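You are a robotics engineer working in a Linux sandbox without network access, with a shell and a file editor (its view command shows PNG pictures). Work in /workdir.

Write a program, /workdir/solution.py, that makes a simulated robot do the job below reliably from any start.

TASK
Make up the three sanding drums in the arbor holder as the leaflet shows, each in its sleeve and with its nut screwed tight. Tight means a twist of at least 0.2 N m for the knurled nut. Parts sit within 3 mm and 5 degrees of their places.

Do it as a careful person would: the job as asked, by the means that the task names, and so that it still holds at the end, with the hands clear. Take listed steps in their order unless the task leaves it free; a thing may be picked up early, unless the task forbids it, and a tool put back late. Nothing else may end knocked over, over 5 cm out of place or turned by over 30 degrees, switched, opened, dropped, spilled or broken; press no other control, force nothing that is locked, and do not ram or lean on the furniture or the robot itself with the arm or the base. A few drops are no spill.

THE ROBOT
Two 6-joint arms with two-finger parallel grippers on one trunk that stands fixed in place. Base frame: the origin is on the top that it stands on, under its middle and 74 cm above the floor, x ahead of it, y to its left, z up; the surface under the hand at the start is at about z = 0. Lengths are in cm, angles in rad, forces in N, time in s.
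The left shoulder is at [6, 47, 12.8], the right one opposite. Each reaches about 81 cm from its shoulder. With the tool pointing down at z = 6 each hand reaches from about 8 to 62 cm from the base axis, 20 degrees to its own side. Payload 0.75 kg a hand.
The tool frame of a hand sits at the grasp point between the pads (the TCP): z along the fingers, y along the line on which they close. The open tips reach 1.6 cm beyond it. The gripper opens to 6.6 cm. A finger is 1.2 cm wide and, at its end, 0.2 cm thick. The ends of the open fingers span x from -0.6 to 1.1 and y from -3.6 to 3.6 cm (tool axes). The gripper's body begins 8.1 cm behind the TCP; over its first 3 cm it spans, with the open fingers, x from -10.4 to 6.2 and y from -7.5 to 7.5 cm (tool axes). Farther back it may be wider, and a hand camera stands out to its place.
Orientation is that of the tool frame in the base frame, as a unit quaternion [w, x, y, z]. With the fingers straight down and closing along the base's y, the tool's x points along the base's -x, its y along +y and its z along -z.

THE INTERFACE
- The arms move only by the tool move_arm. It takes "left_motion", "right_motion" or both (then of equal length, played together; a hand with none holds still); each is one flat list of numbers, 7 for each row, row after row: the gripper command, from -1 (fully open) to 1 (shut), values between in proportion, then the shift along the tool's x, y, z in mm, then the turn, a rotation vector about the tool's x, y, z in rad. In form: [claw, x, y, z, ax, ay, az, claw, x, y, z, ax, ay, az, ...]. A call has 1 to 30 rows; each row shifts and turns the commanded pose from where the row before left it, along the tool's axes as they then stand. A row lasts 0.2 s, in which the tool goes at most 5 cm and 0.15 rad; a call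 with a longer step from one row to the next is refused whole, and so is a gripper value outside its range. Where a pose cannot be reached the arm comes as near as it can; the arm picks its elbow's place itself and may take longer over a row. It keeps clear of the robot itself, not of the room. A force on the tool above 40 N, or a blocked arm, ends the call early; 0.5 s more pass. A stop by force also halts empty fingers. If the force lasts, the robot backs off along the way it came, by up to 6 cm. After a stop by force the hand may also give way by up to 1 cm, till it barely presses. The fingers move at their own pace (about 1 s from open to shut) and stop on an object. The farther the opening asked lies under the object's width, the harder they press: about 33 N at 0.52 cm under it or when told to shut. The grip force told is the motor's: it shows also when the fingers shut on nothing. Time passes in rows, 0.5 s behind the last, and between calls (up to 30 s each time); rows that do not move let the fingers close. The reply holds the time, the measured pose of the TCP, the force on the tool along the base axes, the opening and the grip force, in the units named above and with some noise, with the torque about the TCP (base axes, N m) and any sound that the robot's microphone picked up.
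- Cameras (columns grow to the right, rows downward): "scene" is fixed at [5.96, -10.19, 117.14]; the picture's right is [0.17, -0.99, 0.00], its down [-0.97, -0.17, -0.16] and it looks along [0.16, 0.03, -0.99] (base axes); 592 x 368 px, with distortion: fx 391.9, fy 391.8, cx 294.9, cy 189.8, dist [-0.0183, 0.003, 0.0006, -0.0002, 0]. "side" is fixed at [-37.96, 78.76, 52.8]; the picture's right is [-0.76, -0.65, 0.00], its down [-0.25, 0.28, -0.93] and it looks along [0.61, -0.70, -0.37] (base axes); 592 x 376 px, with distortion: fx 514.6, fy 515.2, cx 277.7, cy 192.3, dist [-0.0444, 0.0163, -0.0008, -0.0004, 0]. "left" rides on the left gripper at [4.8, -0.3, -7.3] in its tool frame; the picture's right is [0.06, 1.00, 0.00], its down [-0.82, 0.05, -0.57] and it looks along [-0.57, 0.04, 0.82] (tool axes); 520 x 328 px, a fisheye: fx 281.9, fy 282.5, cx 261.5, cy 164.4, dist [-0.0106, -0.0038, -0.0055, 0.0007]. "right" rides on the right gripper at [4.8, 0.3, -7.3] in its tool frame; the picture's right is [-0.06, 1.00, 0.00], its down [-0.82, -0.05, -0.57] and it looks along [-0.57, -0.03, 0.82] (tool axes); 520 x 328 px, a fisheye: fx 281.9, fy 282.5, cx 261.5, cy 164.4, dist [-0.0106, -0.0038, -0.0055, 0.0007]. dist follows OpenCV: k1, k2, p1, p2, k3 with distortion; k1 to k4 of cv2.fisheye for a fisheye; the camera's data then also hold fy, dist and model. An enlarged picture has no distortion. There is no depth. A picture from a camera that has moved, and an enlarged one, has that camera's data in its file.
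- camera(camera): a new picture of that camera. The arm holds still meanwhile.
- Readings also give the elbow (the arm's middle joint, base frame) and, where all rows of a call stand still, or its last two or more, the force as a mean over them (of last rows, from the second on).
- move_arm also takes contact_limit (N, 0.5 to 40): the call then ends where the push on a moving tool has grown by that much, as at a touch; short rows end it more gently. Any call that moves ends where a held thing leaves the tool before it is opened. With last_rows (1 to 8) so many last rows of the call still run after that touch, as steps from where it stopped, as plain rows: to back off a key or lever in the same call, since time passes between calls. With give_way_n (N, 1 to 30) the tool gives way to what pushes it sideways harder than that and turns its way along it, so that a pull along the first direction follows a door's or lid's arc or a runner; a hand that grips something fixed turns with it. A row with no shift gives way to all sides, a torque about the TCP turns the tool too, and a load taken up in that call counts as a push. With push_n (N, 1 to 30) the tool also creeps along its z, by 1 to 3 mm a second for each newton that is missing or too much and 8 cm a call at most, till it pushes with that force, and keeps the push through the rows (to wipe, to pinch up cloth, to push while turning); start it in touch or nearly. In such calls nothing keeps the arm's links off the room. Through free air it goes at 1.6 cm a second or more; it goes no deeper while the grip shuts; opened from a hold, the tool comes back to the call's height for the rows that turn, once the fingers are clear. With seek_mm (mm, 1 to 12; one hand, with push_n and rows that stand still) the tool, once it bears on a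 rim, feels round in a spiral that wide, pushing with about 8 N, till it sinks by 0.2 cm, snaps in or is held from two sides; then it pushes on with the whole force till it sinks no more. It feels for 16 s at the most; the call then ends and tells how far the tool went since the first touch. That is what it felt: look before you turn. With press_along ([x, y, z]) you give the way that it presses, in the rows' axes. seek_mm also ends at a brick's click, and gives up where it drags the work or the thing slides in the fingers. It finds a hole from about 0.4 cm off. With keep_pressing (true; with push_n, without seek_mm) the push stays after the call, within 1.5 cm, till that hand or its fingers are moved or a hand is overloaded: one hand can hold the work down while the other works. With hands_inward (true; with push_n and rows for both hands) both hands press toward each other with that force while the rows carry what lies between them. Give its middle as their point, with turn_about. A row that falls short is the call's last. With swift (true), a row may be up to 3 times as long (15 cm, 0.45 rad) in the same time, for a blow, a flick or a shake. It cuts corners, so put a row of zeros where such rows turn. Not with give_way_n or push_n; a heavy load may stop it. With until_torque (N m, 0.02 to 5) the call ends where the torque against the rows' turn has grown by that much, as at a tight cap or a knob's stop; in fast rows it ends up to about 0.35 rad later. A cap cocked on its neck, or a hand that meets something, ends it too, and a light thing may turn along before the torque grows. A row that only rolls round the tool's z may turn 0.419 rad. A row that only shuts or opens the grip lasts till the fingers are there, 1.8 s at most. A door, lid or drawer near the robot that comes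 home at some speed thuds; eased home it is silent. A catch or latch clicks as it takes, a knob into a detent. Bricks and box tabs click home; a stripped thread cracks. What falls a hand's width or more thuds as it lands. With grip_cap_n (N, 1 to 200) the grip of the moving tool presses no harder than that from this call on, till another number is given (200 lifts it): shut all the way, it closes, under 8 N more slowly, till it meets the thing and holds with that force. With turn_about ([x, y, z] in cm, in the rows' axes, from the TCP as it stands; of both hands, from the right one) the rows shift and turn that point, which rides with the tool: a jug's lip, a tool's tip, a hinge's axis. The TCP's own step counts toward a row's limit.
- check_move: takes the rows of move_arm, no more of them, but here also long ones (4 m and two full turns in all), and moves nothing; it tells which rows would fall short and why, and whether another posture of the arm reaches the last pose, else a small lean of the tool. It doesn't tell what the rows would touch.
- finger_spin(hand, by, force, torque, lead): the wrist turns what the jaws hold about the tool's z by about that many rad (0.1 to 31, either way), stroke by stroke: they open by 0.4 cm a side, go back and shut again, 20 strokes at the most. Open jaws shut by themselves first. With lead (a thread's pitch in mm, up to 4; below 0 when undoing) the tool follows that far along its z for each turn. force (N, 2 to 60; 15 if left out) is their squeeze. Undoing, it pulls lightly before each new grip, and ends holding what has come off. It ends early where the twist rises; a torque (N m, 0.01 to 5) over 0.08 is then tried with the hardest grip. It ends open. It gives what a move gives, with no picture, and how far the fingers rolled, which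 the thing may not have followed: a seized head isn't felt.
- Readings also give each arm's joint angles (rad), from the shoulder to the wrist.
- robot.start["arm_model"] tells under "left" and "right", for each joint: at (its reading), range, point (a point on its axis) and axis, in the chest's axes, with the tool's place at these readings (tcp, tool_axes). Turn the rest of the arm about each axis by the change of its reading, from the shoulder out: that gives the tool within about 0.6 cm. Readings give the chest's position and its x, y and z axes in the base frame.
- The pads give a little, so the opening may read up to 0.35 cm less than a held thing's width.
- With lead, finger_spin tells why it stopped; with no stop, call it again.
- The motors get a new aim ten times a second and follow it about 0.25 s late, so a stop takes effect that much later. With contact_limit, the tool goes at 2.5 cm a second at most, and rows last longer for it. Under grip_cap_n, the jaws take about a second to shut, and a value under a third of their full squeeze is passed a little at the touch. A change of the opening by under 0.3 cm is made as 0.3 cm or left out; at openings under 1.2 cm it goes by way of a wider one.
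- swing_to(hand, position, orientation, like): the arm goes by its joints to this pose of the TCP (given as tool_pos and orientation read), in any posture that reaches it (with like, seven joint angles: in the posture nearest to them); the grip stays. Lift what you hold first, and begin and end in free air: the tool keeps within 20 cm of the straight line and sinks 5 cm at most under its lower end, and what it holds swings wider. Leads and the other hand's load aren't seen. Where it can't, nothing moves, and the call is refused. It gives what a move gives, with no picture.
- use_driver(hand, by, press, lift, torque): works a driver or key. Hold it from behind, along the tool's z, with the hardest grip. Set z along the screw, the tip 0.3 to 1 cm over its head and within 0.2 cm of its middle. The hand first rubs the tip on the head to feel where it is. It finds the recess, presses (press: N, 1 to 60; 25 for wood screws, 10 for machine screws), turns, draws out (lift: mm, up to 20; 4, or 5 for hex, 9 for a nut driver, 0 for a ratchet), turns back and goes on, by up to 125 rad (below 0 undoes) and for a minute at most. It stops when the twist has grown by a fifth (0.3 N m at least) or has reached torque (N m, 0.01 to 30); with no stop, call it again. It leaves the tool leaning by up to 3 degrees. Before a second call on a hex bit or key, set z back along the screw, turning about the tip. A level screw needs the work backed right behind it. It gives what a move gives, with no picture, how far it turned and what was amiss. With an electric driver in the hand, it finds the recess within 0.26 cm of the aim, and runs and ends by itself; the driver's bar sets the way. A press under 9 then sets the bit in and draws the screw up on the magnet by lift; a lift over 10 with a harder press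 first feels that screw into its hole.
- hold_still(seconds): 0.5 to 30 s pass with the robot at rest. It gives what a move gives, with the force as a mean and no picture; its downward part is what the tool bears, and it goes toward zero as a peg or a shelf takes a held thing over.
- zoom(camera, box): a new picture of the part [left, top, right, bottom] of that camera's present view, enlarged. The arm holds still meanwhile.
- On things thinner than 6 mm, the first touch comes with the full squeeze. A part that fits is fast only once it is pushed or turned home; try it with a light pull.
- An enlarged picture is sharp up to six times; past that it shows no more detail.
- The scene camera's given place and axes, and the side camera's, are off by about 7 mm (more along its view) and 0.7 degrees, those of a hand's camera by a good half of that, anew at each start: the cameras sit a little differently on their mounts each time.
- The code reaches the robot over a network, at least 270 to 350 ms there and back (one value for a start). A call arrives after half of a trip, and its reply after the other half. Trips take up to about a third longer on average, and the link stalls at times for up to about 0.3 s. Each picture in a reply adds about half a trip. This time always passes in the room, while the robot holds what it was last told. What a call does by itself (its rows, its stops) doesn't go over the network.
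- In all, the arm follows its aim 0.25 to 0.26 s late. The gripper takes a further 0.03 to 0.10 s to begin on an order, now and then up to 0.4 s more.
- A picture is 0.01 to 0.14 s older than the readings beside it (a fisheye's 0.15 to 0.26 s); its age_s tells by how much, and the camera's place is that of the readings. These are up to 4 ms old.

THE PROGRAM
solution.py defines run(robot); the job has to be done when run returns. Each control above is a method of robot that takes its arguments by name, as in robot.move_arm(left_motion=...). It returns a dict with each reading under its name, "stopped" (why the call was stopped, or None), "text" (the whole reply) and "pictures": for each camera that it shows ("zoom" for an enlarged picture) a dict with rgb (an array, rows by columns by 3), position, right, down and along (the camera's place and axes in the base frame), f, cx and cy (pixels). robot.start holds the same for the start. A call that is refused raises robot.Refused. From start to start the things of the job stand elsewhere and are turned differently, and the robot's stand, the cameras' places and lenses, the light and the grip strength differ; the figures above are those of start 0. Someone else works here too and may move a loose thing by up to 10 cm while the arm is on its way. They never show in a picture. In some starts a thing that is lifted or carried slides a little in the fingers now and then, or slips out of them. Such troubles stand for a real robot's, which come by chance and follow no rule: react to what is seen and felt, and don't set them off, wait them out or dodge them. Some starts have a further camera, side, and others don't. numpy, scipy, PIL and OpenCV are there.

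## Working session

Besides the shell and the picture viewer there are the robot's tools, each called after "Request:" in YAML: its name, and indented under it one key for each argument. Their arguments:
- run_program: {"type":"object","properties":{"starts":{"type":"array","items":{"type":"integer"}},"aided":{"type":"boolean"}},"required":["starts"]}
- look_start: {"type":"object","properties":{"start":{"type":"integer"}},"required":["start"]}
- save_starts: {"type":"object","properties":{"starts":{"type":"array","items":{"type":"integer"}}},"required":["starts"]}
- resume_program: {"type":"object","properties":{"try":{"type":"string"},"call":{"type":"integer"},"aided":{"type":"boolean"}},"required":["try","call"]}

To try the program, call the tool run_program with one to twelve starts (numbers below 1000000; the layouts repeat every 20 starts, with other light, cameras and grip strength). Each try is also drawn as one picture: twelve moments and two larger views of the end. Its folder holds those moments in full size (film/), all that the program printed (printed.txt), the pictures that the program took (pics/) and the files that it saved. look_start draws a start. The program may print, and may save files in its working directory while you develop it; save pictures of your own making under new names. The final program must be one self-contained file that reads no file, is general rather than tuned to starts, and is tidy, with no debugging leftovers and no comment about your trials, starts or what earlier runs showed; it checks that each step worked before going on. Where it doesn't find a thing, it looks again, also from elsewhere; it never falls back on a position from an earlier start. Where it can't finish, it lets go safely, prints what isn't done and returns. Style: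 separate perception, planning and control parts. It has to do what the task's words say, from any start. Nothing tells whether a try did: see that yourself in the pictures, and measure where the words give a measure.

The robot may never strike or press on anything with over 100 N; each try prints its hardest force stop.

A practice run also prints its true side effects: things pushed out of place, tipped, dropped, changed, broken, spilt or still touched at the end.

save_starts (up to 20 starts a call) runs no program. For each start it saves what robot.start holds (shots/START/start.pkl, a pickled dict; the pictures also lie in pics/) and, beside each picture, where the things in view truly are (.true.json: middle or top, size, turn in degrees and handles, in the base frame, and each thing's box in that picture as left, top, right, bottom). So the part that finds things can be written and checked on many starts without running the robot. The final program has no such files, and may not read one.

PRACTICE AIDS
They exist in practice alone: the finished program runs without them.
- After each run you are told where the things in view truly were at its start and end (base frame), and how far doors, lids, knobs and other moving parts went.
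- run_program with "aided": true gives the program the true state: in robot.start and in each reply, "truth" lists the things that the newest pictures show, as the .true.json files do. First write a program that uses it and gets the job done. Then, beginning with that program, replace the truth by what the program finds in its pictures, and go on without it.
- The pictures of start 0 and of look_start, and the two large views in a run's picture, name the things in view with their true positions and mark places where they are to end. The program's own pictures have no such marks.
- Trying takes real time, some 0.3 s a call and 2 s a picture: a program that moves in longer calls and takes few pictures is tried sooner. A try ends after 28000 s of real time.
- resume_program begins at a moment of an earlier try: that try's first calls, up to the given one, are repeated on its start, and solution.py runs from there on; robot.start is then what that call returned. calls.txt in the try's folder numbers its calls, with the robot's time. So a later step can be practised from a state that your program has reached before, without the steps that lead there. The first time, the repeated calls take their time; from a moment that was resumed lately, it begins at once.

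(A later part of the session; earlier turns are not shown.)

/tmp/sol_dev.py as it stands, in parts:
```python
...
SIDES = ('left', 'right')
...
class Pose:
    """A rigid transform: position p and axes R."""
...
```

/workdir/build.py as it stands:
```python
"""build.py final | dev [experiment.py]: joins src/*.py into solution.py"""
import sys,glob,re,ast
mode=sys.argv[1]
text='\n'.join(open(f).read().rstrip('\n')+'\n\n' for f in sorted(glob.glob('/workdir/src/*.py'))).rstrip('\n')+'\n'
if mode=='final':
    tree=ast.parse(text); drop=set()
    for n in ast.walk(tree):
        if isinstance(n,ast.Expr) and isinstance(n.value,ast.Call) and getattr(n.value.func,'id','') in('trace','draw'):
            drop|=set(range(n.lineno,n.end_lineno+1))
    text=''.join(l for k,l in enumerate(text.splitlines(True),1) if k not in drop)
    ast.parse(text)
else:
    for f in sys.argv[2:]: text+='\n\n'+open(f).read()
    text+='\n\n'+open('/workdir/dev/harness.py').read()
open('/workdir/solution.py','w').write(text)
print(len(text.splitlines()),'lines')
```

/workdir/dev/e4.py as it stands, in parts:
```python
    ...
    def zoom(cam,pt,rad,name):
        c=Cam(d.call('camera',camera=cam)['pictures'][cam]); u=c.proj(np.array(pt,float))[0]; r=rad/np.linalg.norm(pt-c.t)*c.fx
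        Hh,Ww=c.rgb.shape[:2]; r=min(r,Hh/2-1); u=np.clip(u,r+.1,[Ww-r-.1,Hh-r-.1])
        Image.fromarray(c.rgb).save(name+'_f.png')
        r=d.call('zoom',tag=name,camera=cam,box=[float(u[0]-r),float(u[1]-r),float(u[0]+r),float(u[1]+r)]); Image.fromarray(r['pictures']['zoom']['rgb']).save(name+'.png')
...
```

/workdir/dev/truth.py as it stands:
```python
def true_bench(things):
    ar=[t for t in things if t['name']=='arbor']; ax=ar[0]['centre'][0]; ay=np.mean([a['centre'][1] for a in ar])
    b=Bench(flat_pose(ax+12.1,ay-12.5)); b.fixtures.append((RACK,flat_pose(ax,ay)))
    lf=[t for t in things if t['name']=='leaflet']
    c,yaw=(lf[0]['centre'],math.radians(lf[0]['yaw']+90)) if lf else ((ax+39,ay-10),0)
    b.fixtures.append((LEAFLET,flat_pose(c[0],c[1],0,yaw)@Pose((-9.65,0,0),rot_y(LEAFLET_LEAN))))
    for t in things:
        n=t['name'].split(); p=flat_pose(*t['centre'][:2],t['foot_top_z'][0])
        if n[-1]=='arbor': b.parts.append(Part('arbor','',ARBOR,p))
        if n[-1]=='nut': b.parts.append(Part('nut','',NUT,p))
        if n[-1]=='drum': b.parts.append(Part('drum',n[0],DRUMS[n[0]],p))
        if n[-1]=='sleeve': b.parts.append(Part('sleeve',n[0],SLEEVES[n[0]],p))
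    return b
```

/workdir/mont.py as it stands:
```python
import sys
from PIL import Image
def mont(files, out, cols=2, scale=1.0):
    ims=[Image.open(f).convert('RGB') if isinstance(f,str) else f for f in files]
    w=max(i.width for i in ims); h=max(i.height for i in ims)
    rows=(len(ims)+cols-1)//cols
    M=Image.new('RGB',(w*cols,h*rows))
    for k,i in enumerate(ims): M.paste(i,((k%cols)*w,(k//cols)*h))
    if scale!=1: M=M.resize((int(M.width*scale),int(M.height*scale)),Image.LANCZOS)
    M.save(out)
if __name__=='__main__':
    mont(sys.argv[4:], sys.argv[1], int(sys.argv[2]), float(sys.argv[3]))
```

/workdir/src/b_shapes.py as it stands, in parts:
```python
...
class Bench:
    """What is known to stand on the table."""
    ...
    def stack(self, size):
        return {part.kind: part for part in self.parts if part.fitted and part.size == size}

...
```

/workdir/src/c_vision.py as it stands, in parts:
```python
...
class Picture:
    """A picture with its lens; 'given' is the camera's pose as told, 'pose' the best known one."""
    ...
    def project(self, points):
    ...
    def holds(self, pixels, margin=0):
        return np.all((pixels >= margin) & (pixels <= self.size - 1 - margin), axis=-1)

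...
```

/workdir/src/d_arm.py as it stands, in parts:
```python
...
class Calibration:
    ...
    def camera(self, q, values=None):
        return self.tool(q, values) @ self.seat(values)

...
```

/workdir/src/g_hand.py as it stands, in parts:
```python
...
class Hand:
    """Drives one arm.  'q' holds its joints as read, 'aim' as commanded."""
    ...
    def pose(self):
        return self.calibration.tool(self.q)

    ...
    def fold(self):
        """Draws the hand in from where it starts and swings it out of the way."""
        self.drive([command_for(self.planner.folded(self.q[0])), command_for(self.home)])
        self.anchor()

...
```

View /tmp/a.png

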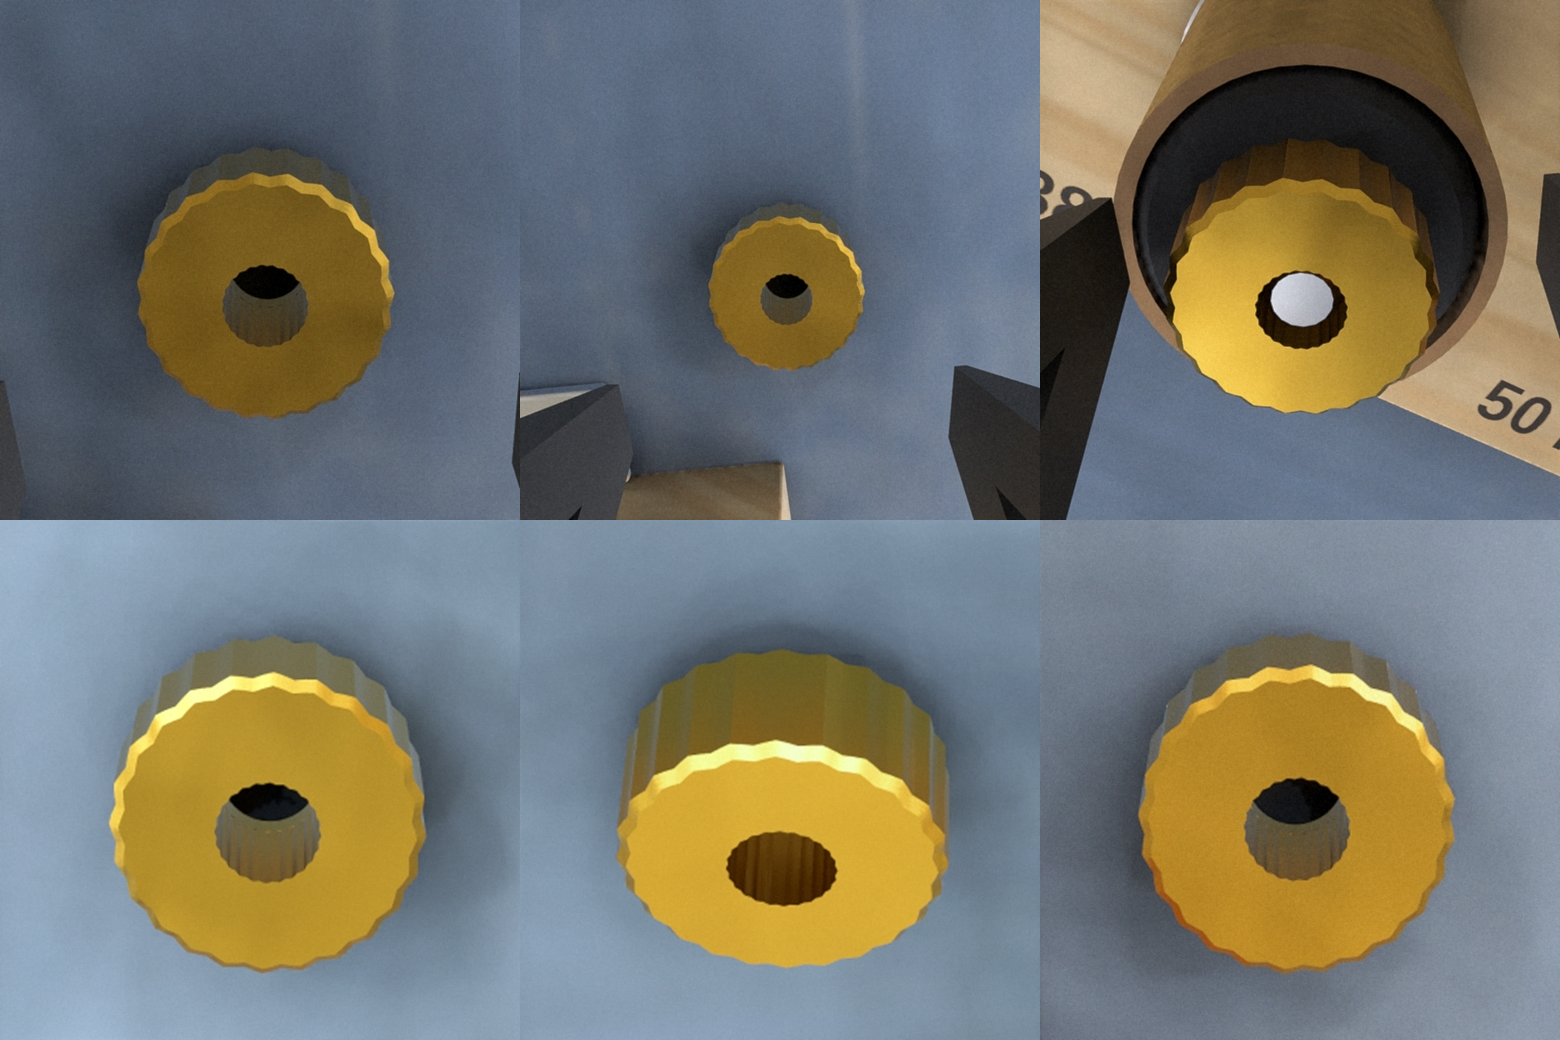

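```bash
cd /workdir && ls shots/0 shots/0/pics; python3 mont.py /tmp/a.png 4 0.72 $(for k in $(seq 0 19); do ls shots/$k/pics/*scene.png; done)
```

```text
shots/0:
pics
start.pkl

shots/0/pics:
000_left.json
000_left.png
000_left.true.json
000_right.json
000_right.png
000_right.true.json
000_scene.json
000_scene.png
000_scene.true.json
000_side.json
000_side.png
000_side.true.json
```

View /tmp/a.png

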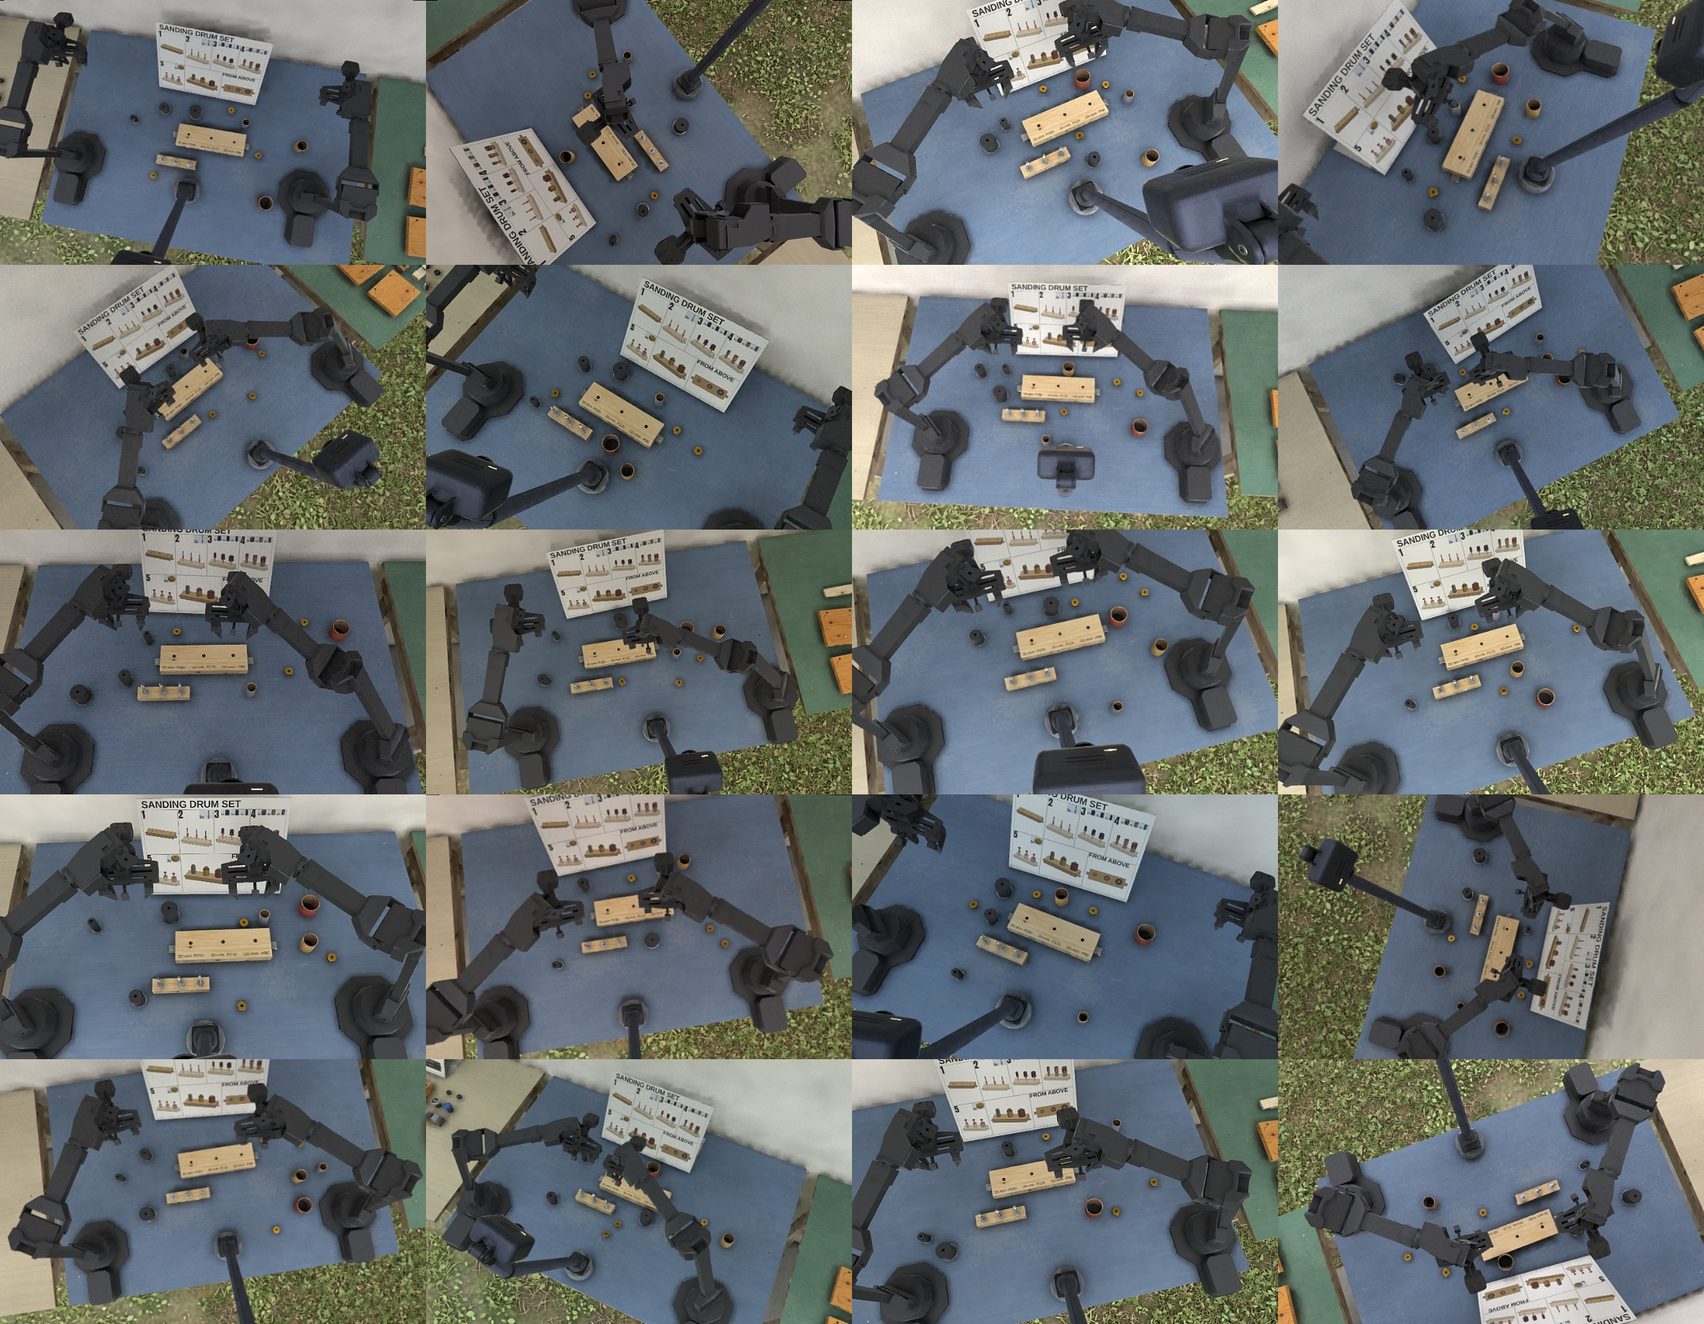

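```bash
cd /workdir && cat > src/e_survey.py <<'E'
# ======================================================================================
# Perception: what stands on the table
# ======================================================================================

WORK_LOW, WORK_HIGH = np.array([-10.0, -58.0]), np.array([68.0, 58.0])


def ground_grid(low, high, step, height):
    """Points of a level plane; rows run along x and columns along y."""
    xs, ys = (np.arange(a, b, step) for a, b in zip(low, high))
    return np.stack(np.meshgrid(xs, ys, [height], indexing='ij'), axis=-1)[:, :, 0]


def tile_boxes(picture, width=40.0, overlap=10.0):
    """Overlapping parts of a picture, each about so many cm wide, that cover the work area."""
    pixels = picture.project(ground_grid(WORK_LOW + 6, WORK_HIGH - 5, 2.0, 2.0)).reshape(-1, 2)
    pixels = pixels[picture.holds(pixels)]
    scale = picture.focal[0] / picture.pose.p[2]
    side, lap = width * scale, overlap * scale
    low = np.maximum(pixels.min(0) - lap / 2, 0)
    high = np.minimum(pixels.max(0) + lap / 2, picture.size)
    starts = [np.linspace(a, b - side, math.ceil((b - a - lap) / (side - lap))) for a, b in zip(low, high)]
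    return [[x, y, x + side, y + side] for x, y in itertools.product(*starts)
            if np.any(np.all(np.abs(pixels - (x + side / 2, y + side / 2)) < (side - lap) / 2, axis=1))]
E
cat > dev/x8.py <<'E'
def run(robot):
    bench=true_bench(robot.start['truth']) if 0 else Bench(Pose())
    hands=[Hand(robot,s,bench) for s in SIDES]
    for h in hands: h.fold()
    scene=Picture(robot.camera(camera='scene')['pictures']['scene'])
    for box in tile_boxes(scene): robot.zoom(camera='scene',box=[round(float(v),1) for v in box])
E
python3 build.py dev dev/truth.py dev/x8.py
```

```text
1560 lines
```

Request:
run_program:
  starts: [22,23,26,27,28,30,31,32,33,34,35,36]
  aided: true

```text
start 22: the program ran to its end; ended at 19 s after 17 calls; force stops 0; side effects: none; picture: runs/022_start22/film.png
truly, at the start (base frame, cm): arbor middle [15.5, 12.0, 5.0], turned -90.0 degrees; small rubber drum middle [33.3, 13.5, 2.7], turned -2.0 degrees; small sanding sleeve middle [24.6, -29.0, 2.5], turned -120.0 degrees; arbor middle [15.5, 6.5, 5.0], turned -73.0 degrees; medium rubber drum middle [9.7, -7.7, 2.7], turned 91.0 degrees; medium sanding sleeve middle [2.4, -24.4, 2.5], turned -137.0 degrees; arbor middle [15.5, 1.0, 5.0], turned -56.0 degrees; large rubber drum middle [29.0, 20.5, 2.7], turned -39.0 degrees; large sanding sleeve middle [37.7, -17.5, 2.5], turned -156.0 degrees; knurled nut middle [40.8, -3.8, 0.7], turned -115.0 degrees; knurled nut middle [33.0, -24.8, 0.7], turned -144.0 degrees; knurled nut middle [19.4, -7.6, 0.7], turned 42.0 degrees; leaflet middle [54.5, -10.5, 13.3], turned -90.0 degrees
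truly, at the end (base frame, cm): arbor middle [15.5, 12.0, 5.0], turned -90.0 degrees; small rubber drum middle [33.3, 13.5, 2.7], turned -2.0 degrees; small sanding sleeve middle [24.6, -29.0, 2.5], turned -120.0 degrees; arbor middle [15.5, 6.5, 5.0], turned -73.0 degrees; medium rubber drum middle [9.7, -7.7, 2.7], turned 91.0 degrees; medium sanding sleeve middle [2.4, -24.4, 2.5], turned -137.0 degrees; arbor middle [15.5, 1.0, 5.0], turned -56.0 degrees; large rubber drum middle [29.0, 20.5, 2.7], turned -39.0 degrees; large sanding sleeve middle [37.7, -17.5, 2.5], turned -156.0 degrees; knurled nut middle [40.8, -3.8, 0.7], turned -115.0 degrees; knurled nut middle [33.0, -24.8, 0.7], turned -144.0 degrees; knurled nut middle [19.4, -7.6, 0.7], turned 42.0 degrees; locker door middle [22.0, -96.2, 3.7], turned -93.0 degrees

start 23: the program ran to its end; ended at 18 s after 17 calls; force stops 0; side effects: none; picture: runs/022_start23/film.png
truly, at the start (base frame, cm): arbor middle [10.5, 12.0, 5.0], turned -90.0 degrees; small rubber drum middle [34.8, 13.9, 2.7], turned -172.0 degrees; small sanding sleeve middle [30.7, -11.4, 2.5], turned -8.0 degrees; arbor middle [10.5, 6.5, 5.0], turned -73.0 degrees; medium rubber drum middle [32.8, -0.4, 2.7], turned 108.0 degrees; medium sanding sleeve middle [7.8, -20.2, 2.5], turned -4.0 degrees; arbor middle [10.5, 1.0, 5.0], turned -56.0 degrees; large rubber drum middle [22.1, 22.8, 2.7], turned -167.0 degrees; large sanding sleeve middle [22.1, -28.5, 2.5], turned -10.0 degrees; knurled nut middle [26.0, 15.5, 0.7], turned -146.0 degrees; knurled nut middle [9.1, -8.7, 0.7], turned 54.0 degrees; knurled nut middle [33.5, -22.9, 0.7], turned 95.0 degrees; leaflet middle [49.7, -5.7, 13.3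], turned -95.0 degrees
truly, at the end (base frame, cm): arbor middle [10.5, 12.0, 5.0], turned -90.0 degrees; small rubber drum middle [34.8, 13.9, 2.7], turned -172.0 degrees; small sanding sleeve middle [30.7, -11.4, 2.5], turned -8.0 degrees; arbor middle [10.5, 6.5, 5.0], turned -73.0 degrees; medium rubber drum middle [32.8, -0.4, 2.7], turned 108.0 degrees; medium sanding sleeve middle [7.8, -20.2, 2.5], turned -4.0 degrees; arbor middle [10.5, 1.0, 5.0], turned -56.0 degrees; large rubber drum middle [22.1, 22.8, 2.7], turned -167.0 degrees; large sanding sleeve middle [22.1, -28.5, 2.5], turned -10.0 degrees; knurled nut middle [26.0, 15.5, 0.7], turned -146.0 degrees; knurled nut middle [9.1, -8.7, 0.7], turned 54.0 degrees; knurled nut middle [33.5, -22.9, 0.7], turned 95.0 degrees; locker door middle [17.0, -96.2, 3.7], turned -93.0 degrees

start 26: the program ran to its end; ended at 17 s after 17 calls; force stops 0; side effects: none; picture: runs/022_start26/film.png
truly, at the start (base frame, cm): arbor middle [15.5, 22.0, 5.0], turned -90.0 degrees; small rubber drum middle [33.8, 24.9, 2.7], turned -153.0 degrees; small sanding sleeve middle [6.1, 7.3, 2.5], turned -178.0 degrees; arbor middle [15.5, 16.5, 5.0], turned -73.0 degrees; medium rubber drum middle [33.0, 35.0, 2.7], turned -95.0 degrees; medium sanding sleeve middle [35.2, 0.4, 2.5], turned 33.0 degrees; arbor middle [15.5, 11.0, 5.0], turned -56.0 degrees; large rubber drum middle [23.6, 26.2, 2.7], turned 89.0 degrees; large sanding sleeve middle [12.6, -27.0, 2.5], turned 71.0 degrees; knurled nut middle [31.2, -18.9, 0.7], turned -60.0 degrees; knurled nut middle [17.9, 1.4, 0.7], turned 103.0 degrees; knurled nut middle [27.0, -28.0, 0.7], turned 19.0 degrees; leaflet middle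 [51.8, 2.1, 13.3], turned -89.0 degrees
truly, at the end (base frame, cm): arbor middle [15.5, 22.0, 5.0], turned -90.0 degrees; small rubber drum middle [33.8, 24.9, 2.7], turned -153.0 degrees; small sanding sleeve middle [6.1, 7.3, 2.5], turned -178.0 degrees; arbor middle [15.5, 16.5, 5.0], turned -73.0 degrees; medium rubber drum middle [33.0, 35.0, 2.7], turned -95.0 degrees; medium sanding sleeve middle [35.2, 0.4, 2.5], turned 33.0 degrees; arbor middle [15.5, 11.0, 5.0], turned -56.0 degrees; large rubber drum middle [23.6, 26.2, 2.7], turned 89.0 degrees; large sanding sleeve middle [12.6, -27.0, 2.5], turned 71.0 degrees; knurled nut middle [31.2, -18.9, 0.7], turned -60.0 degrees; knurled nut middle [17.9, 1.4, 0.7], turned 103.0 degrees; knurled nut middle [27.0, -28.0, 0.7], turned 19.0 degrees; locker door middle [22.0, -86.2, 3.7], turned -93.0 degrees; locker door middle [3.0, -86.2, 3.7], turned -88.0 degrees; stile middle [38.0, -95.9, 0.9], turned 2.0 degrees

start 27: the program ran to its end; ended at 19 s after 20 calls; force stops 0; side effects: none; picture: runs/022_start27/film.png
truly, at the start (base frame, cm): arbor middle [15.5, 12.0, 5.0], turned -90.0 degrees; small rubber drum middle [34.0, 12.8, 2.7], turned -78.0 degrees; small sanding sleeve middle [35.2, -31.4, 2.5], turned 167.0 degrees; arbor middle [15.5, 6.5, 5.0], turned -73.0 degrees; medium rubber drum middle [45.5, 25.1, 2.7], turned -43.0 degrees; medium sanding sleeve middle [26.3, -29.9, 2.5], turned 51.0 degrees; arbor middle [15.5, 1.0, 5.0], turned -56.0 degrees; large rubber drum middle [43.2, 13.0, 2.7], turned -76.0 degrees; large sanding sleeve middle [16.8, -32.7, 2.5], turned 176.0 degrees; knurled nut middle [15.2, -6.7, 0.7], turned -120.0 degrees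; knurled nut middle [37.0, 1.9, 0.7], turned -3.0 degrees; knurled nut middle [22.7, -44.3, 0.7], turned 34.0 degrees; leaflet middle [53.4, -16.7, 13.3], turned -83.0 degrees
truly, at the end (base frame, cm): arbor middle [15.5, 12.0, 5.0], turned -90.0 degrees; small rubber drum middle [34.0, 12.8, 2.7], turned -78.0 degrees; small sanding sleeve middle [35.2, -31.4, 2.5], turned 167.0 degrees; arbor middle [15.5, 6.5, 5.0], turned -73.0 degrees; medium rubber drum middle [45.5, 25.1, 2.7], turned -43.0 degrees; medium sanding sleeve middle [26.3, -29.9, 2.5], turned 51.0 degrees; arbor middle [15.5, 1.0, 5.0], turned -56.0 degrees; large rubber drum middle [43.2, 13.0, 2.7], turned -76.0 degrees; large sanding sleeve middle [16.8, -32.7, 2.5], turned 176.0 degrees; knurled nut middle [15.2, -6.7, 0.7], turned -120.0 degrees; knurled nut middle [37.0, 1.9, 0.7], turned -3.0 degrees; knurled nut middle [22.7, -44.3, 0.7], turned 34.0 degrees; locker door middle [22.0, -96.2, 3.7], turned -93.0 degrees

start 28: the program ran to its end; ended at 17 s after 17 calls; force stops 0; side effects: none; picture: runs/022_start28/film.png
truly, at the start (base frame, cm): arbor middle [25.5, 22.0, 5.0], turned -90.0 degrees; small rubber drum middle [44.8, 22.4, 2.7], turned -55.0 degrees; small sanding sleeve middle [25.9, -10.5, 2.5], turned 34.0 degrees; arbor middle [25.5, 16.5, 5.0], turned -73.0 degrees; medium rubber drum middle [30.4, 28.7, 2.7], turned 170.0 degrees; medium sanding sleeve middle [48.5, -22.3, 2.5], turned -151.0 degrees; arbor middle [25.5, 11.0, 5.0], turned -56.0 degrees; large rubber drum middle [25.0, 42.2, 2.7], turned -44.0 degrees; large sanding sleeve middle [46.7, -41.4, 2.5], turned 141.0 degrees; knurled nut middle [32.7, -23.4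, 0.7], turned -87.0 degrees; knurled nut middle [47.7, 13.2, 0.7], turned 80.0 degrees; knurled nut middle [50.8, -30.6, 0.7], turned 11.0 degrees; leaflet middle [64.7, 2.6, 13.3], turned -93.0 degrees
truly, at the end (base frame, cm): arbor middle [25.5, 22.0, 5.0], turned -90.0 degrees; small rubber drum middle [44.8, 22.4, 2.7], turned -55.0 degrees; small sanding sleeve middle [25.9, -10.5, 2.5], turned 34.0 degrees; arbor middle [25.5, 16.5, 5.0], turned -73.0 degrees; medium rubber drum middle [30.4, 28.7, 2.7], turned 170.0 degrees; medium sanding sleeve middle [48.5, -22.3, 2.5], turned -151.0 degrees; arbor middle [25.5, 11.0, 5.0], turned -56.0 degrees; large rubber drum middle [25.0, 42.2, 2.7], turned -44.0 degrees; large sanding sleeve middle [46.7, -41.4, 2.5], turned 141.0 degrees; knurled nut middle [32.7, -23.4, 0.7], turned -87.0 degrees; knurled nut middle [47.7, 13.2, 0.7], turned 80.0 degrees; knurled nut middle [50.8, -30.6, 0.7], turned 11.0 degrees; locker door middle [32.0, -86.2, 3.7], turned -93.0 degrees; locker door middle [13.0, -86.2, 3.7], turned -88.0 degrees

start 30: the program ran to its end; ended at 19 s after 17 calls; force stops 0; side effects: none; picture: runs/022_start30/film.png
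truly, at the start (base frame, cm): arbor middle [15.5, 12.0, 5.0], turned -90.0 degrees; small rubber drum middle [40.9, 9.0, 2.7], turned 59.0 degrees; small sanding sleeve middle [0.2, -17.5, 2.5], turned 19.0 degrees; arbor middle [15.5, 6.5, 5.0], turned -73.0 degrees; medium rubber drum middle [33.1, 20.7, 2.7], turned 34.0 degrees; medium sanding sleeve middle [15.7, -36.3, 2.5], turned 43.0 degrees; arbor middle [15.5, 1.0, 5.0], turned -56.0 degrees; large rubber drum middle [38.1, -5.5, 2.7], turned -81.0 degrees; large sanding sleeve middle [29.1, -26.2, 2.5], turned -132.0 degrees; knurled nut middle [38.3, -13.8, 0.7], turned 104.0 degrees; knurled nut middle [44.1, -32.7, 0.7], turned 112.0 degrees; knurled nut middle [36.3, -38.2, 0.7], turned 57.0 degrees; leaflet middle [55.8, -6.1, 13.3], turned -90.0 degrees
truly, at the end (base frame, cm): arbor middle [15.5, 12.0, 5.0], turned -90.0 degrees; small rubber drum middle [40.9, 9.0, 2.7], turned 59.0 degrees; small sanding sleeve middle [0.2, -17.5, 2.5], turned 19.0 degrees; arbor middle [15.5, 6.5, 5.0], turned -73.0 degrees; medium rubber drum middle [33.1, 20.7, 2.7], turned 34.0 degrees; medium sanding sleeve middle [15.7, -36.3, 2.5], turned 43.0 degrees; arbor middle [15.5, 1.0, 5.0], turned -56.0 degrees; large rubber drum middle [38.1, -5.5, 2.7], turned -81.0 degrees; large sanding sleeve middle [29.1, -26.2, 2.5], turned -132.0 degrees; knurled nut middle [38.3, -13.8, 0.7], turned 104.0 degrees; knurled nut middle [44.1, -32.7, 0.7], turned 112.0 degrees; knurled nut middle [36.3, -38.2, 0.7], turned 57.0 degrees; locker door middle [22.0, -96.2, 3.7], turned -93.0 degrees

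start 31: the program ran to its end; ended at 18 s after 17 calls; force stops 0; side effects: none; picture: runs/022_start31/film.png
truly, at the start (base frame, cm): arbor middle [25.5, 17.0, 5.0], turned -90.0 degrees; small rubber drum middle [24.1, 28.0, 2.7], turned -58.0 degrees; small sanding sleeve middle [47.9, -9.5, 2.5], turned 2.0 degrees; arbor middle [25.5, 11.5, 5.0], turned -73.0 degrees; medium rubber drum middle [49.4, 6.2, 2.7], turned -117.0 degrees; medium sanding sleeve middle [25.1, -10.1, 2.5], turned 30.0 degrees; arbor middle [25.5, 6.0, 5.0], turned -56.0 degrees; large rubber drum middle [54.3, 25.3, 2.7], turned 91.0 degrees; large sanding sleeve middle [12.7, -15.7, 2.5], turned 64.0 degrees; knurled nut middle [19.6, -3.5, 0.7], turned 114.0 degrees; knurled nut middle [45.5, -0.6, 0.7], turned -147.0 degrees; knurled nut middle [33.8, -36.3, 0.7], turned -6.0 degrees; leaflet middle [64.2, -3.5, 13.3], turned -89.0 degrees
truly, at the end (base frame, cm): arbor middle [25.5, 17.0, 5.0], turned -90.0 degrees; small rubber drum middle [24.1, 28.0, 2.7], turned -58.0 degrees; small sanding sleeve middle [47.9, -9.5, 2.5], turned 2.0 degrees; arbor middle [25.5, 11.5, 5.0], turned -73.0 degrees; medium rubber drum middle [49.4, 6.2, 2.7], turned -117.0 degrees; medium sanding sleeve middle [25.1, -10.1, 2.5], turned 30.0 degrees; arbor middle [25.5, 6.0, 5.0], turned -56.0 degrees; large rubber drum middle [54.3, 25.3, 2.7], turned 91.0 degrees; large sanding sleeve middle [12.7, -15.7, 2.5], turned 64.0 degrees; knurled nut middle [19.6, -3.5, 0.7], turned 114.0 degrees; knurled nut middle [45.5, -0.6, 0.7], turned -147.0 degrees; knurled nut middle [33.8, -36.3, 0.7], turned -6.0 degrees; locker door middle [32.0, -91.2, 3.7], turned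 -93.0 degrees; locker door middle [13.0, -91.2, 3.7], turned -88.0 degrees

start 32: the program ran to its end; ended at 16 s after 13 calls; force stops 0; side effects: none; picture: runs/022_start32/film.png
truly, at the start (base frame, cm): arbor middle [15.5, 12.0, 5.0], turned -90.0 degrees; small rubber drum middle [34.9, 32.7, 2.7], turned -3.0 degrees; small sanding sleeve middle [35.3, -18.8, 2.5], turned 99.0 degrees; arbor middle [15.5, 6.5, 5.0], turned -73.0 degrees; medium rubber drum middle [12.0, 18.6, 2.7], turned 7.0 degrees; medium sanding sleeve middle [26.5, -31.2, 2.5], turned -50.0 degrees; arbor middle [15.5, 1.0, 5.0], turned -56.0 degrees; large rubber drum middle [38.2, 9.8, 2.7], turned 28.0 degrees; large sanding sleeve middle [38.5, -33.0, 2.5], turned -4.0 degrees; knurled nut middle [34.4, -12.8, 0.7], turned 146.0 degrees; knurled nut middle [9.0, -10.3, 0.7], turned 20.0 degrees; knurled nut middle [22.2, -37.8, 0.7], turned -88.0 degrees; leaflet middle [54.8, -4.4, 13.3], turned -92.0 degrees
truly, at the end (base frame, cm): arbor middle [15.5, 12.0, 5.0], turned -90.0 degrees; small rubber drum middle [34.9, 32.7, 2.7], turned -3.0 degrees; small sanding sleeve middle [35.3, -18.8, 2.5], turned 99.0 degrees; arbor middle [15.5, 6.5, 5.0], turned -73.0 degrees; medium rubber drum middle [12.0, 18.6, 2.7], turned 7.0 degrees; medium sanding sleeve middle [26.5, -31.2, 2.5], turned -50.0 degrees; arbor middle [15.5, 1.0, 5.0], turned -56.0 degrees; large rubber drum middle [38.2, 9.8, 2.7], turned 28.0 degrees; large sanding sleeve middle [38.5, -33.0, 2.5], turned -4.0 degrees; knurled nut middle [34.4, -12.8, 0.7], turned 146.0 degrees; knurled nut middle [9.0, -10.3, 0.7], turned 20.0 degrees; knurled nut middle [22.2, -37.8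, 0.7], turned -88.0 degrees; locker door middle [22.0, -96.2, 3.7], turned -93.0 degrees

start 33: the program ran to its end; ended at 18 s after 16 calls; force stops 0; side effects: none; picture: runs/022_start33/film.png
truly, at the start (base frame, cm): arbor middle [25.5, 12.0, 5.0], turned -90.0 degrees; small rubber drum middle [20.9, 24.1, 2.7], turned -102.0 degrees; small sanding sleeve middle [49.7, -18.2, 2.5], turned 103.0 degrees; arbor middle [25.5, 6.5, 5.0], turned -73.0 degrees; medium rubber drum middle [48.6, 10.9, 2.7], turned -107.0 degrees; medium sanding sleeve middle [51.6, -27.1, 2.5], turned 139.0 degrees; arbor middle [25.5, 1.0, 5.0], turned -56.0 degrees; large rubber drum middle [24.2, -10.6, 2.7], turned -31.0 degrees; large sanding sleeve middle [40.3, -27.1, 2.5], turned -101.0 degrees; knurled nut middle [48.8, -6.8, 0.7], turned -92.0 degrees; knurled nut middle [25.5, -32.5, 0.7], turned 76.0 degrees; knurled nut middle [19.1, -36.8, 0.7], turned -146.0 degrees; leaflet middle [65.1, 0.0, 13.3], turned -87.0 degrees
truly, at the end (base frame, cm): arbor middle [25.5, 12.0, 5.0], turned -90.0 degrees; small rubber drum middle [20.9, 24.1, 2.7], turned -102.0 degrees; small sanding sleeve middle [49.7, -18.2, 2.5], turned 103.0 degrees; arbor middle [25.5, 6.5, 5.0], turned -73.0 degrees; medium rubber drum middle [48.6, 10.9, 2.7], turned -107.0 degrees; medium sanding sleeve middle [51.6, -27.1, 2.5], turned 139.0 degrees; arbor middle [25.5, 1.0, 5.0], turned -56.0 degrees; large rubber drum middle [24.2, -10.6, 2.7], turned -31.0 degrees; large sanding sleeve middle [40.3, -27.1, 2.5], turned -101.0 degrees; knurled nut middle [48.8, -6.8, 0.7], turned -92.0 degrees; knurled nut middle [25.5, -32.5, 0.7], turned 76.0 degrees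; knurled nut middle [19.1, -36.8, 0.7], turned -146.0 degrees; locker door middle [32.0, -96.2, 3.7], turned -93.0 degrees; locker door middle [13.0, -96.2, 3.7], turned -88.0 degrees

start 34: the program ran to its end; ended at 14 s after 17 calls; force stops 0; side effects: none; picture: runs/022_start34/film.png
truly, at the start (base frame, cm): arbor middle [15.5, 17.0, 5.0], turned -90.0 degrees; small rubber drum middle [3.2, 20.3, 2.7], turned 36.0 degrees; small sanding sleeve middle [5.8, -19.3, 2.5], turned 48.0 degrees; arbor middle [15.5, 11.5, 5.0], turned -73.0 degrees; medium rubber drum middle [23.9, 19.3, 2.7], turned -113.0 degrees; medium sanding sleeve middle [38.9, 1.3, 2.5], turned 54.0 degrees; arbor middle [15.5, 6.0, 5.0], turned -56.0 degrees; large rubber drum middle [34.5, 20.3, 2.7], turned -152.0 degrees; large sanding sleeve middle [36.8, -27.8, 2.5], turned 165.0 degrees; knurled nut middle [25.9, 27.3, 0.7], turned 105.0 degrees; knurled nut middle [38.9, -9.8, 0.7], turned -117.0 degrees; knurled nut middle [37.1, 9.6, 0.7], turned -34.0 degrees
truly, at the end (base frame, cm): arbor middle [15.5, 17.0, 5.0], turned -90.0 degrees; small rubber drum middle [3.2, 20.3, 2.7], turned 36.0 degrees; small sanding sleeve middle [5.8, -19.3, 2.5], turned 48.0 degrees; arbor middle [15.5, 11.5, 5.0], turned -73.0 degrees; medium rubber drum middle [23.9, 19.3, 2.7], turned -113.0 degrees; medium sanding sleeve middle [38.9, 1.3, 2.5], turned 54.0 degrees; arbor middle [15.5, 6.0, 5.0], turned -56.0 degrees; large rubber drum middle [34.5, 20.3, 2.7], turned -152.0 degrees; large sanding sleeve middle [36.8, -27.8, 2.5], turned 165.0 degrees; knurled nut middle [25.9, 27.3, 0.7], turned 105.0 degrees; knurled nut middle [38.9, -9.8,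 0.7], turned -117.0 degrees; knurled nut middle [37.1, 9.6, 0.7], turned -34.0 degrees; locker door middle [22.0, -91.2, 3.7], turned -93.0 degrees

start 35: the program ran to its end; ended at 17 s after 17 calls; force stops 0; side effects: none; picture: runs/022_start35/film.png
truly, at the start (base frame, cm): arbor middle [15.5, 12.0, 5.0], turned -90.0 degrees; small rubber drum middle [35.7, 5.3, 2.7], turned -135.0 degrees; small sanding sleeve middle [17.7, -29.7, 2.5], turned 32.0 degrees; arbor middle [15.5, 6.5, 5.0], turned -73.0 degrees; medium rubber drum middle [8.8, 13.7, 2.7], turned 68.0 degrees; medium sanding sleeve middle [6.4, -18.9, 2.5], turned 76.0 degrees; arbor middle [15.5, 1.0, 5.0], turned -56.0 degrees; large rubber drum middle [9.6, 29.9, 2.7], turned 96.0 degrees; large sanding sleeve middle [35.0, -33.9, 2.5], turned -112.0 degrees; knurled nut middle [39.3, -20.0, 0.7], turned -76.0 degrees; knurled nut middle [7.1, -5.3, 0.7], turned 34.0 degrees; knurled nut middle [39.5, -7.5, 0.7], turned -51.0 degrees; leaflet middle [53.2, -3.6, 13.3], turned -88.0 degrees
truly, at the end (base frame, cm): arbor middle [15.5, 12.0, 5.0], turned -90.0 degrees; small rubber drum middle [35.7, 5.3, 2.7], turned -135.0 degrees; small sanding sleeve middle [17.7, -29.7, 2.5], turned 32.0 degrees; arbor middle [15.5, 6.5, 5.0], turned -73.0 degrees; medium rubber drum middle [8.8, 13.7, 2.7], turned 68.0 degrees; medium sanding sleeve middle [6.4, -18.9, 2.5], turned 76.0 degrees; arbor middle [15.5, 1.0, 5.0], turned -56.0 degrees; large rubber drum middle [9.6, 29.9, 2.7], turned 96.0 degrees; large sanding sleeve middle [35.0, -33.9, 2.5], turned -112.0 degrees; knurled nut middle [39.3, -20.0, 0.7], turned -76.0 degrees; knurled nut middle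 [7.1, -5.3, 0.7], turned 34.0 degrees; knurled nut middle [39.5, -7.5, 0.7], turned -51.0 degrees; locker door middle [22.0, -96.2, 3.7], turned -93.0 degrees

start 36: the program ran to its end; ended at 18 s after 17 calls; force stops 0; side effects: none; picture: runs/022_start36/film.png
truly, at the start (base frame, cm): arbor middle [20.5, 17.0, 5.0], turned -90.0 degrees; small rubber drum middle [31.0, 35.6, 2.7], turned 80.0 degrees; small sanding sleeve middle [23.0, -39.1, 2.5], turned -33.0 degrees; arbor middle [20.5, 11.5, 5.0], turned -73.0 degrees; medium rubber drum middle [38.3, 25.0, 2.7], turned 23.0 degrees; medium sanding sleeve middle [21.2, -30.5, 2.5], turned -110.0 degrees; arbor middle [20.5, 6.0, 5.0], turned -56.0 degrees; large rubber drum middle [16.0, 27.4, 2.7], turned 128.0 degrees; large sanding sleeve middle [10.2, -29.8, 2.5], turned 110.0 degrees; knurled nut middle [37.6, -20.1, 0.7], turned -82.0 degrees; knurled nut middle [33.7, -33.6, 0.7], turned -167.0 degrees; knurled nut middle [2.9, -18.9, 0.7], turned -101.0 degrees; leaflet middle [59.9, -1.8, 13.3], turned -95.0 degrees
truly, at the end (base frame, cm): arbor middle [20.5, 17.0, 5.0], turned -90.0 degrees; small rubber drum middle [31.0, 35.6, 2.7], turned 80.0 degrees; small sanding sleeve middle [23.0, -39.1, 2.5], turned -33.0 degrees; arbor middle [20.5, 11.5, 5.0], turned -73.0 degrees; medium rubber drum middle [38.3, 25.0, 2.7], turned 23.0 degrees; medium sanding sleeve middle [21.2, -30.5, 2.5], turned -110.0 degrees; arbor middle [20.5, 6.0, 5.0], turned -56.0 degrees; large rubber drum middle [16.0, 27.4, 2.7], turned 128.0 degrees; large sanding sleeve middle [10.2, -29.8, 2.5], turned 110.0 degrees; knurled nut middle [37.6, -20.1, 0.7], turned -82.0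 degrees; knurled nut middle [33.7, -33.6, 0.7], turned -167.0 degrees; knurled nut middle [2.9, -18.9, 0.7], turned -101.0 degrees; locker door middle [27.0, -91.2, 3.7], turned -93.0 degrees; locker door middle [8.0, -91.2, 3.7], turned -88.0 degrees
```

```bash
cd /workdir; for d in runs/022_*; do echo $d $(ls $d/pics/*zoom.png | wc -l) $(tail -1 $d/out.txt); done
```

```text
runs/022_start22 12 [17 12s] END real 18.602 cpu 0.610
runs/022_start23 12 [17 12s] END real 17.799 cpu 0.639
runs/022_start26 12 [17 11s] END real 16.932 cpu 0.585
runs/022_start27 15 [20 11s] END real 20.051 cpu 0.667
runs/022_start28 12 [17 11s] END real 19.474 cpu 0.553
runs/022_start30 12 [17 12s] END real 20.824 cpu 0.594
runs/022_start31 12 [17 11s] END real 17.694 cpu 0.620
runs/022_start32 8 [13 11s] END real 14.036 cpu 0.702
runs/022_start33 11 [16 11s] END real 17.629 cpu 0.570
runs/022_start34 12 [17 7s] END real 16.623 cpu 0.542
runs/022_start35 12 [17 11s] END real 17.201 cpu 0.619
runs/022_start36 12 [17 11s] END real 23.575 cpu 0.657
```

```bash
cd /workdir; python3 -c "
from PIL import Image; import glob
f=sorted(glob.glob('runs/022_start36/pics/*zoom.png')); print(Image.open(f[0]).size)"; python3 mont.py /tmp/a.png 4 0.65 $(ls runs/022_start36/pics/*zoom.png)
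```

```text
(592, 373)
```

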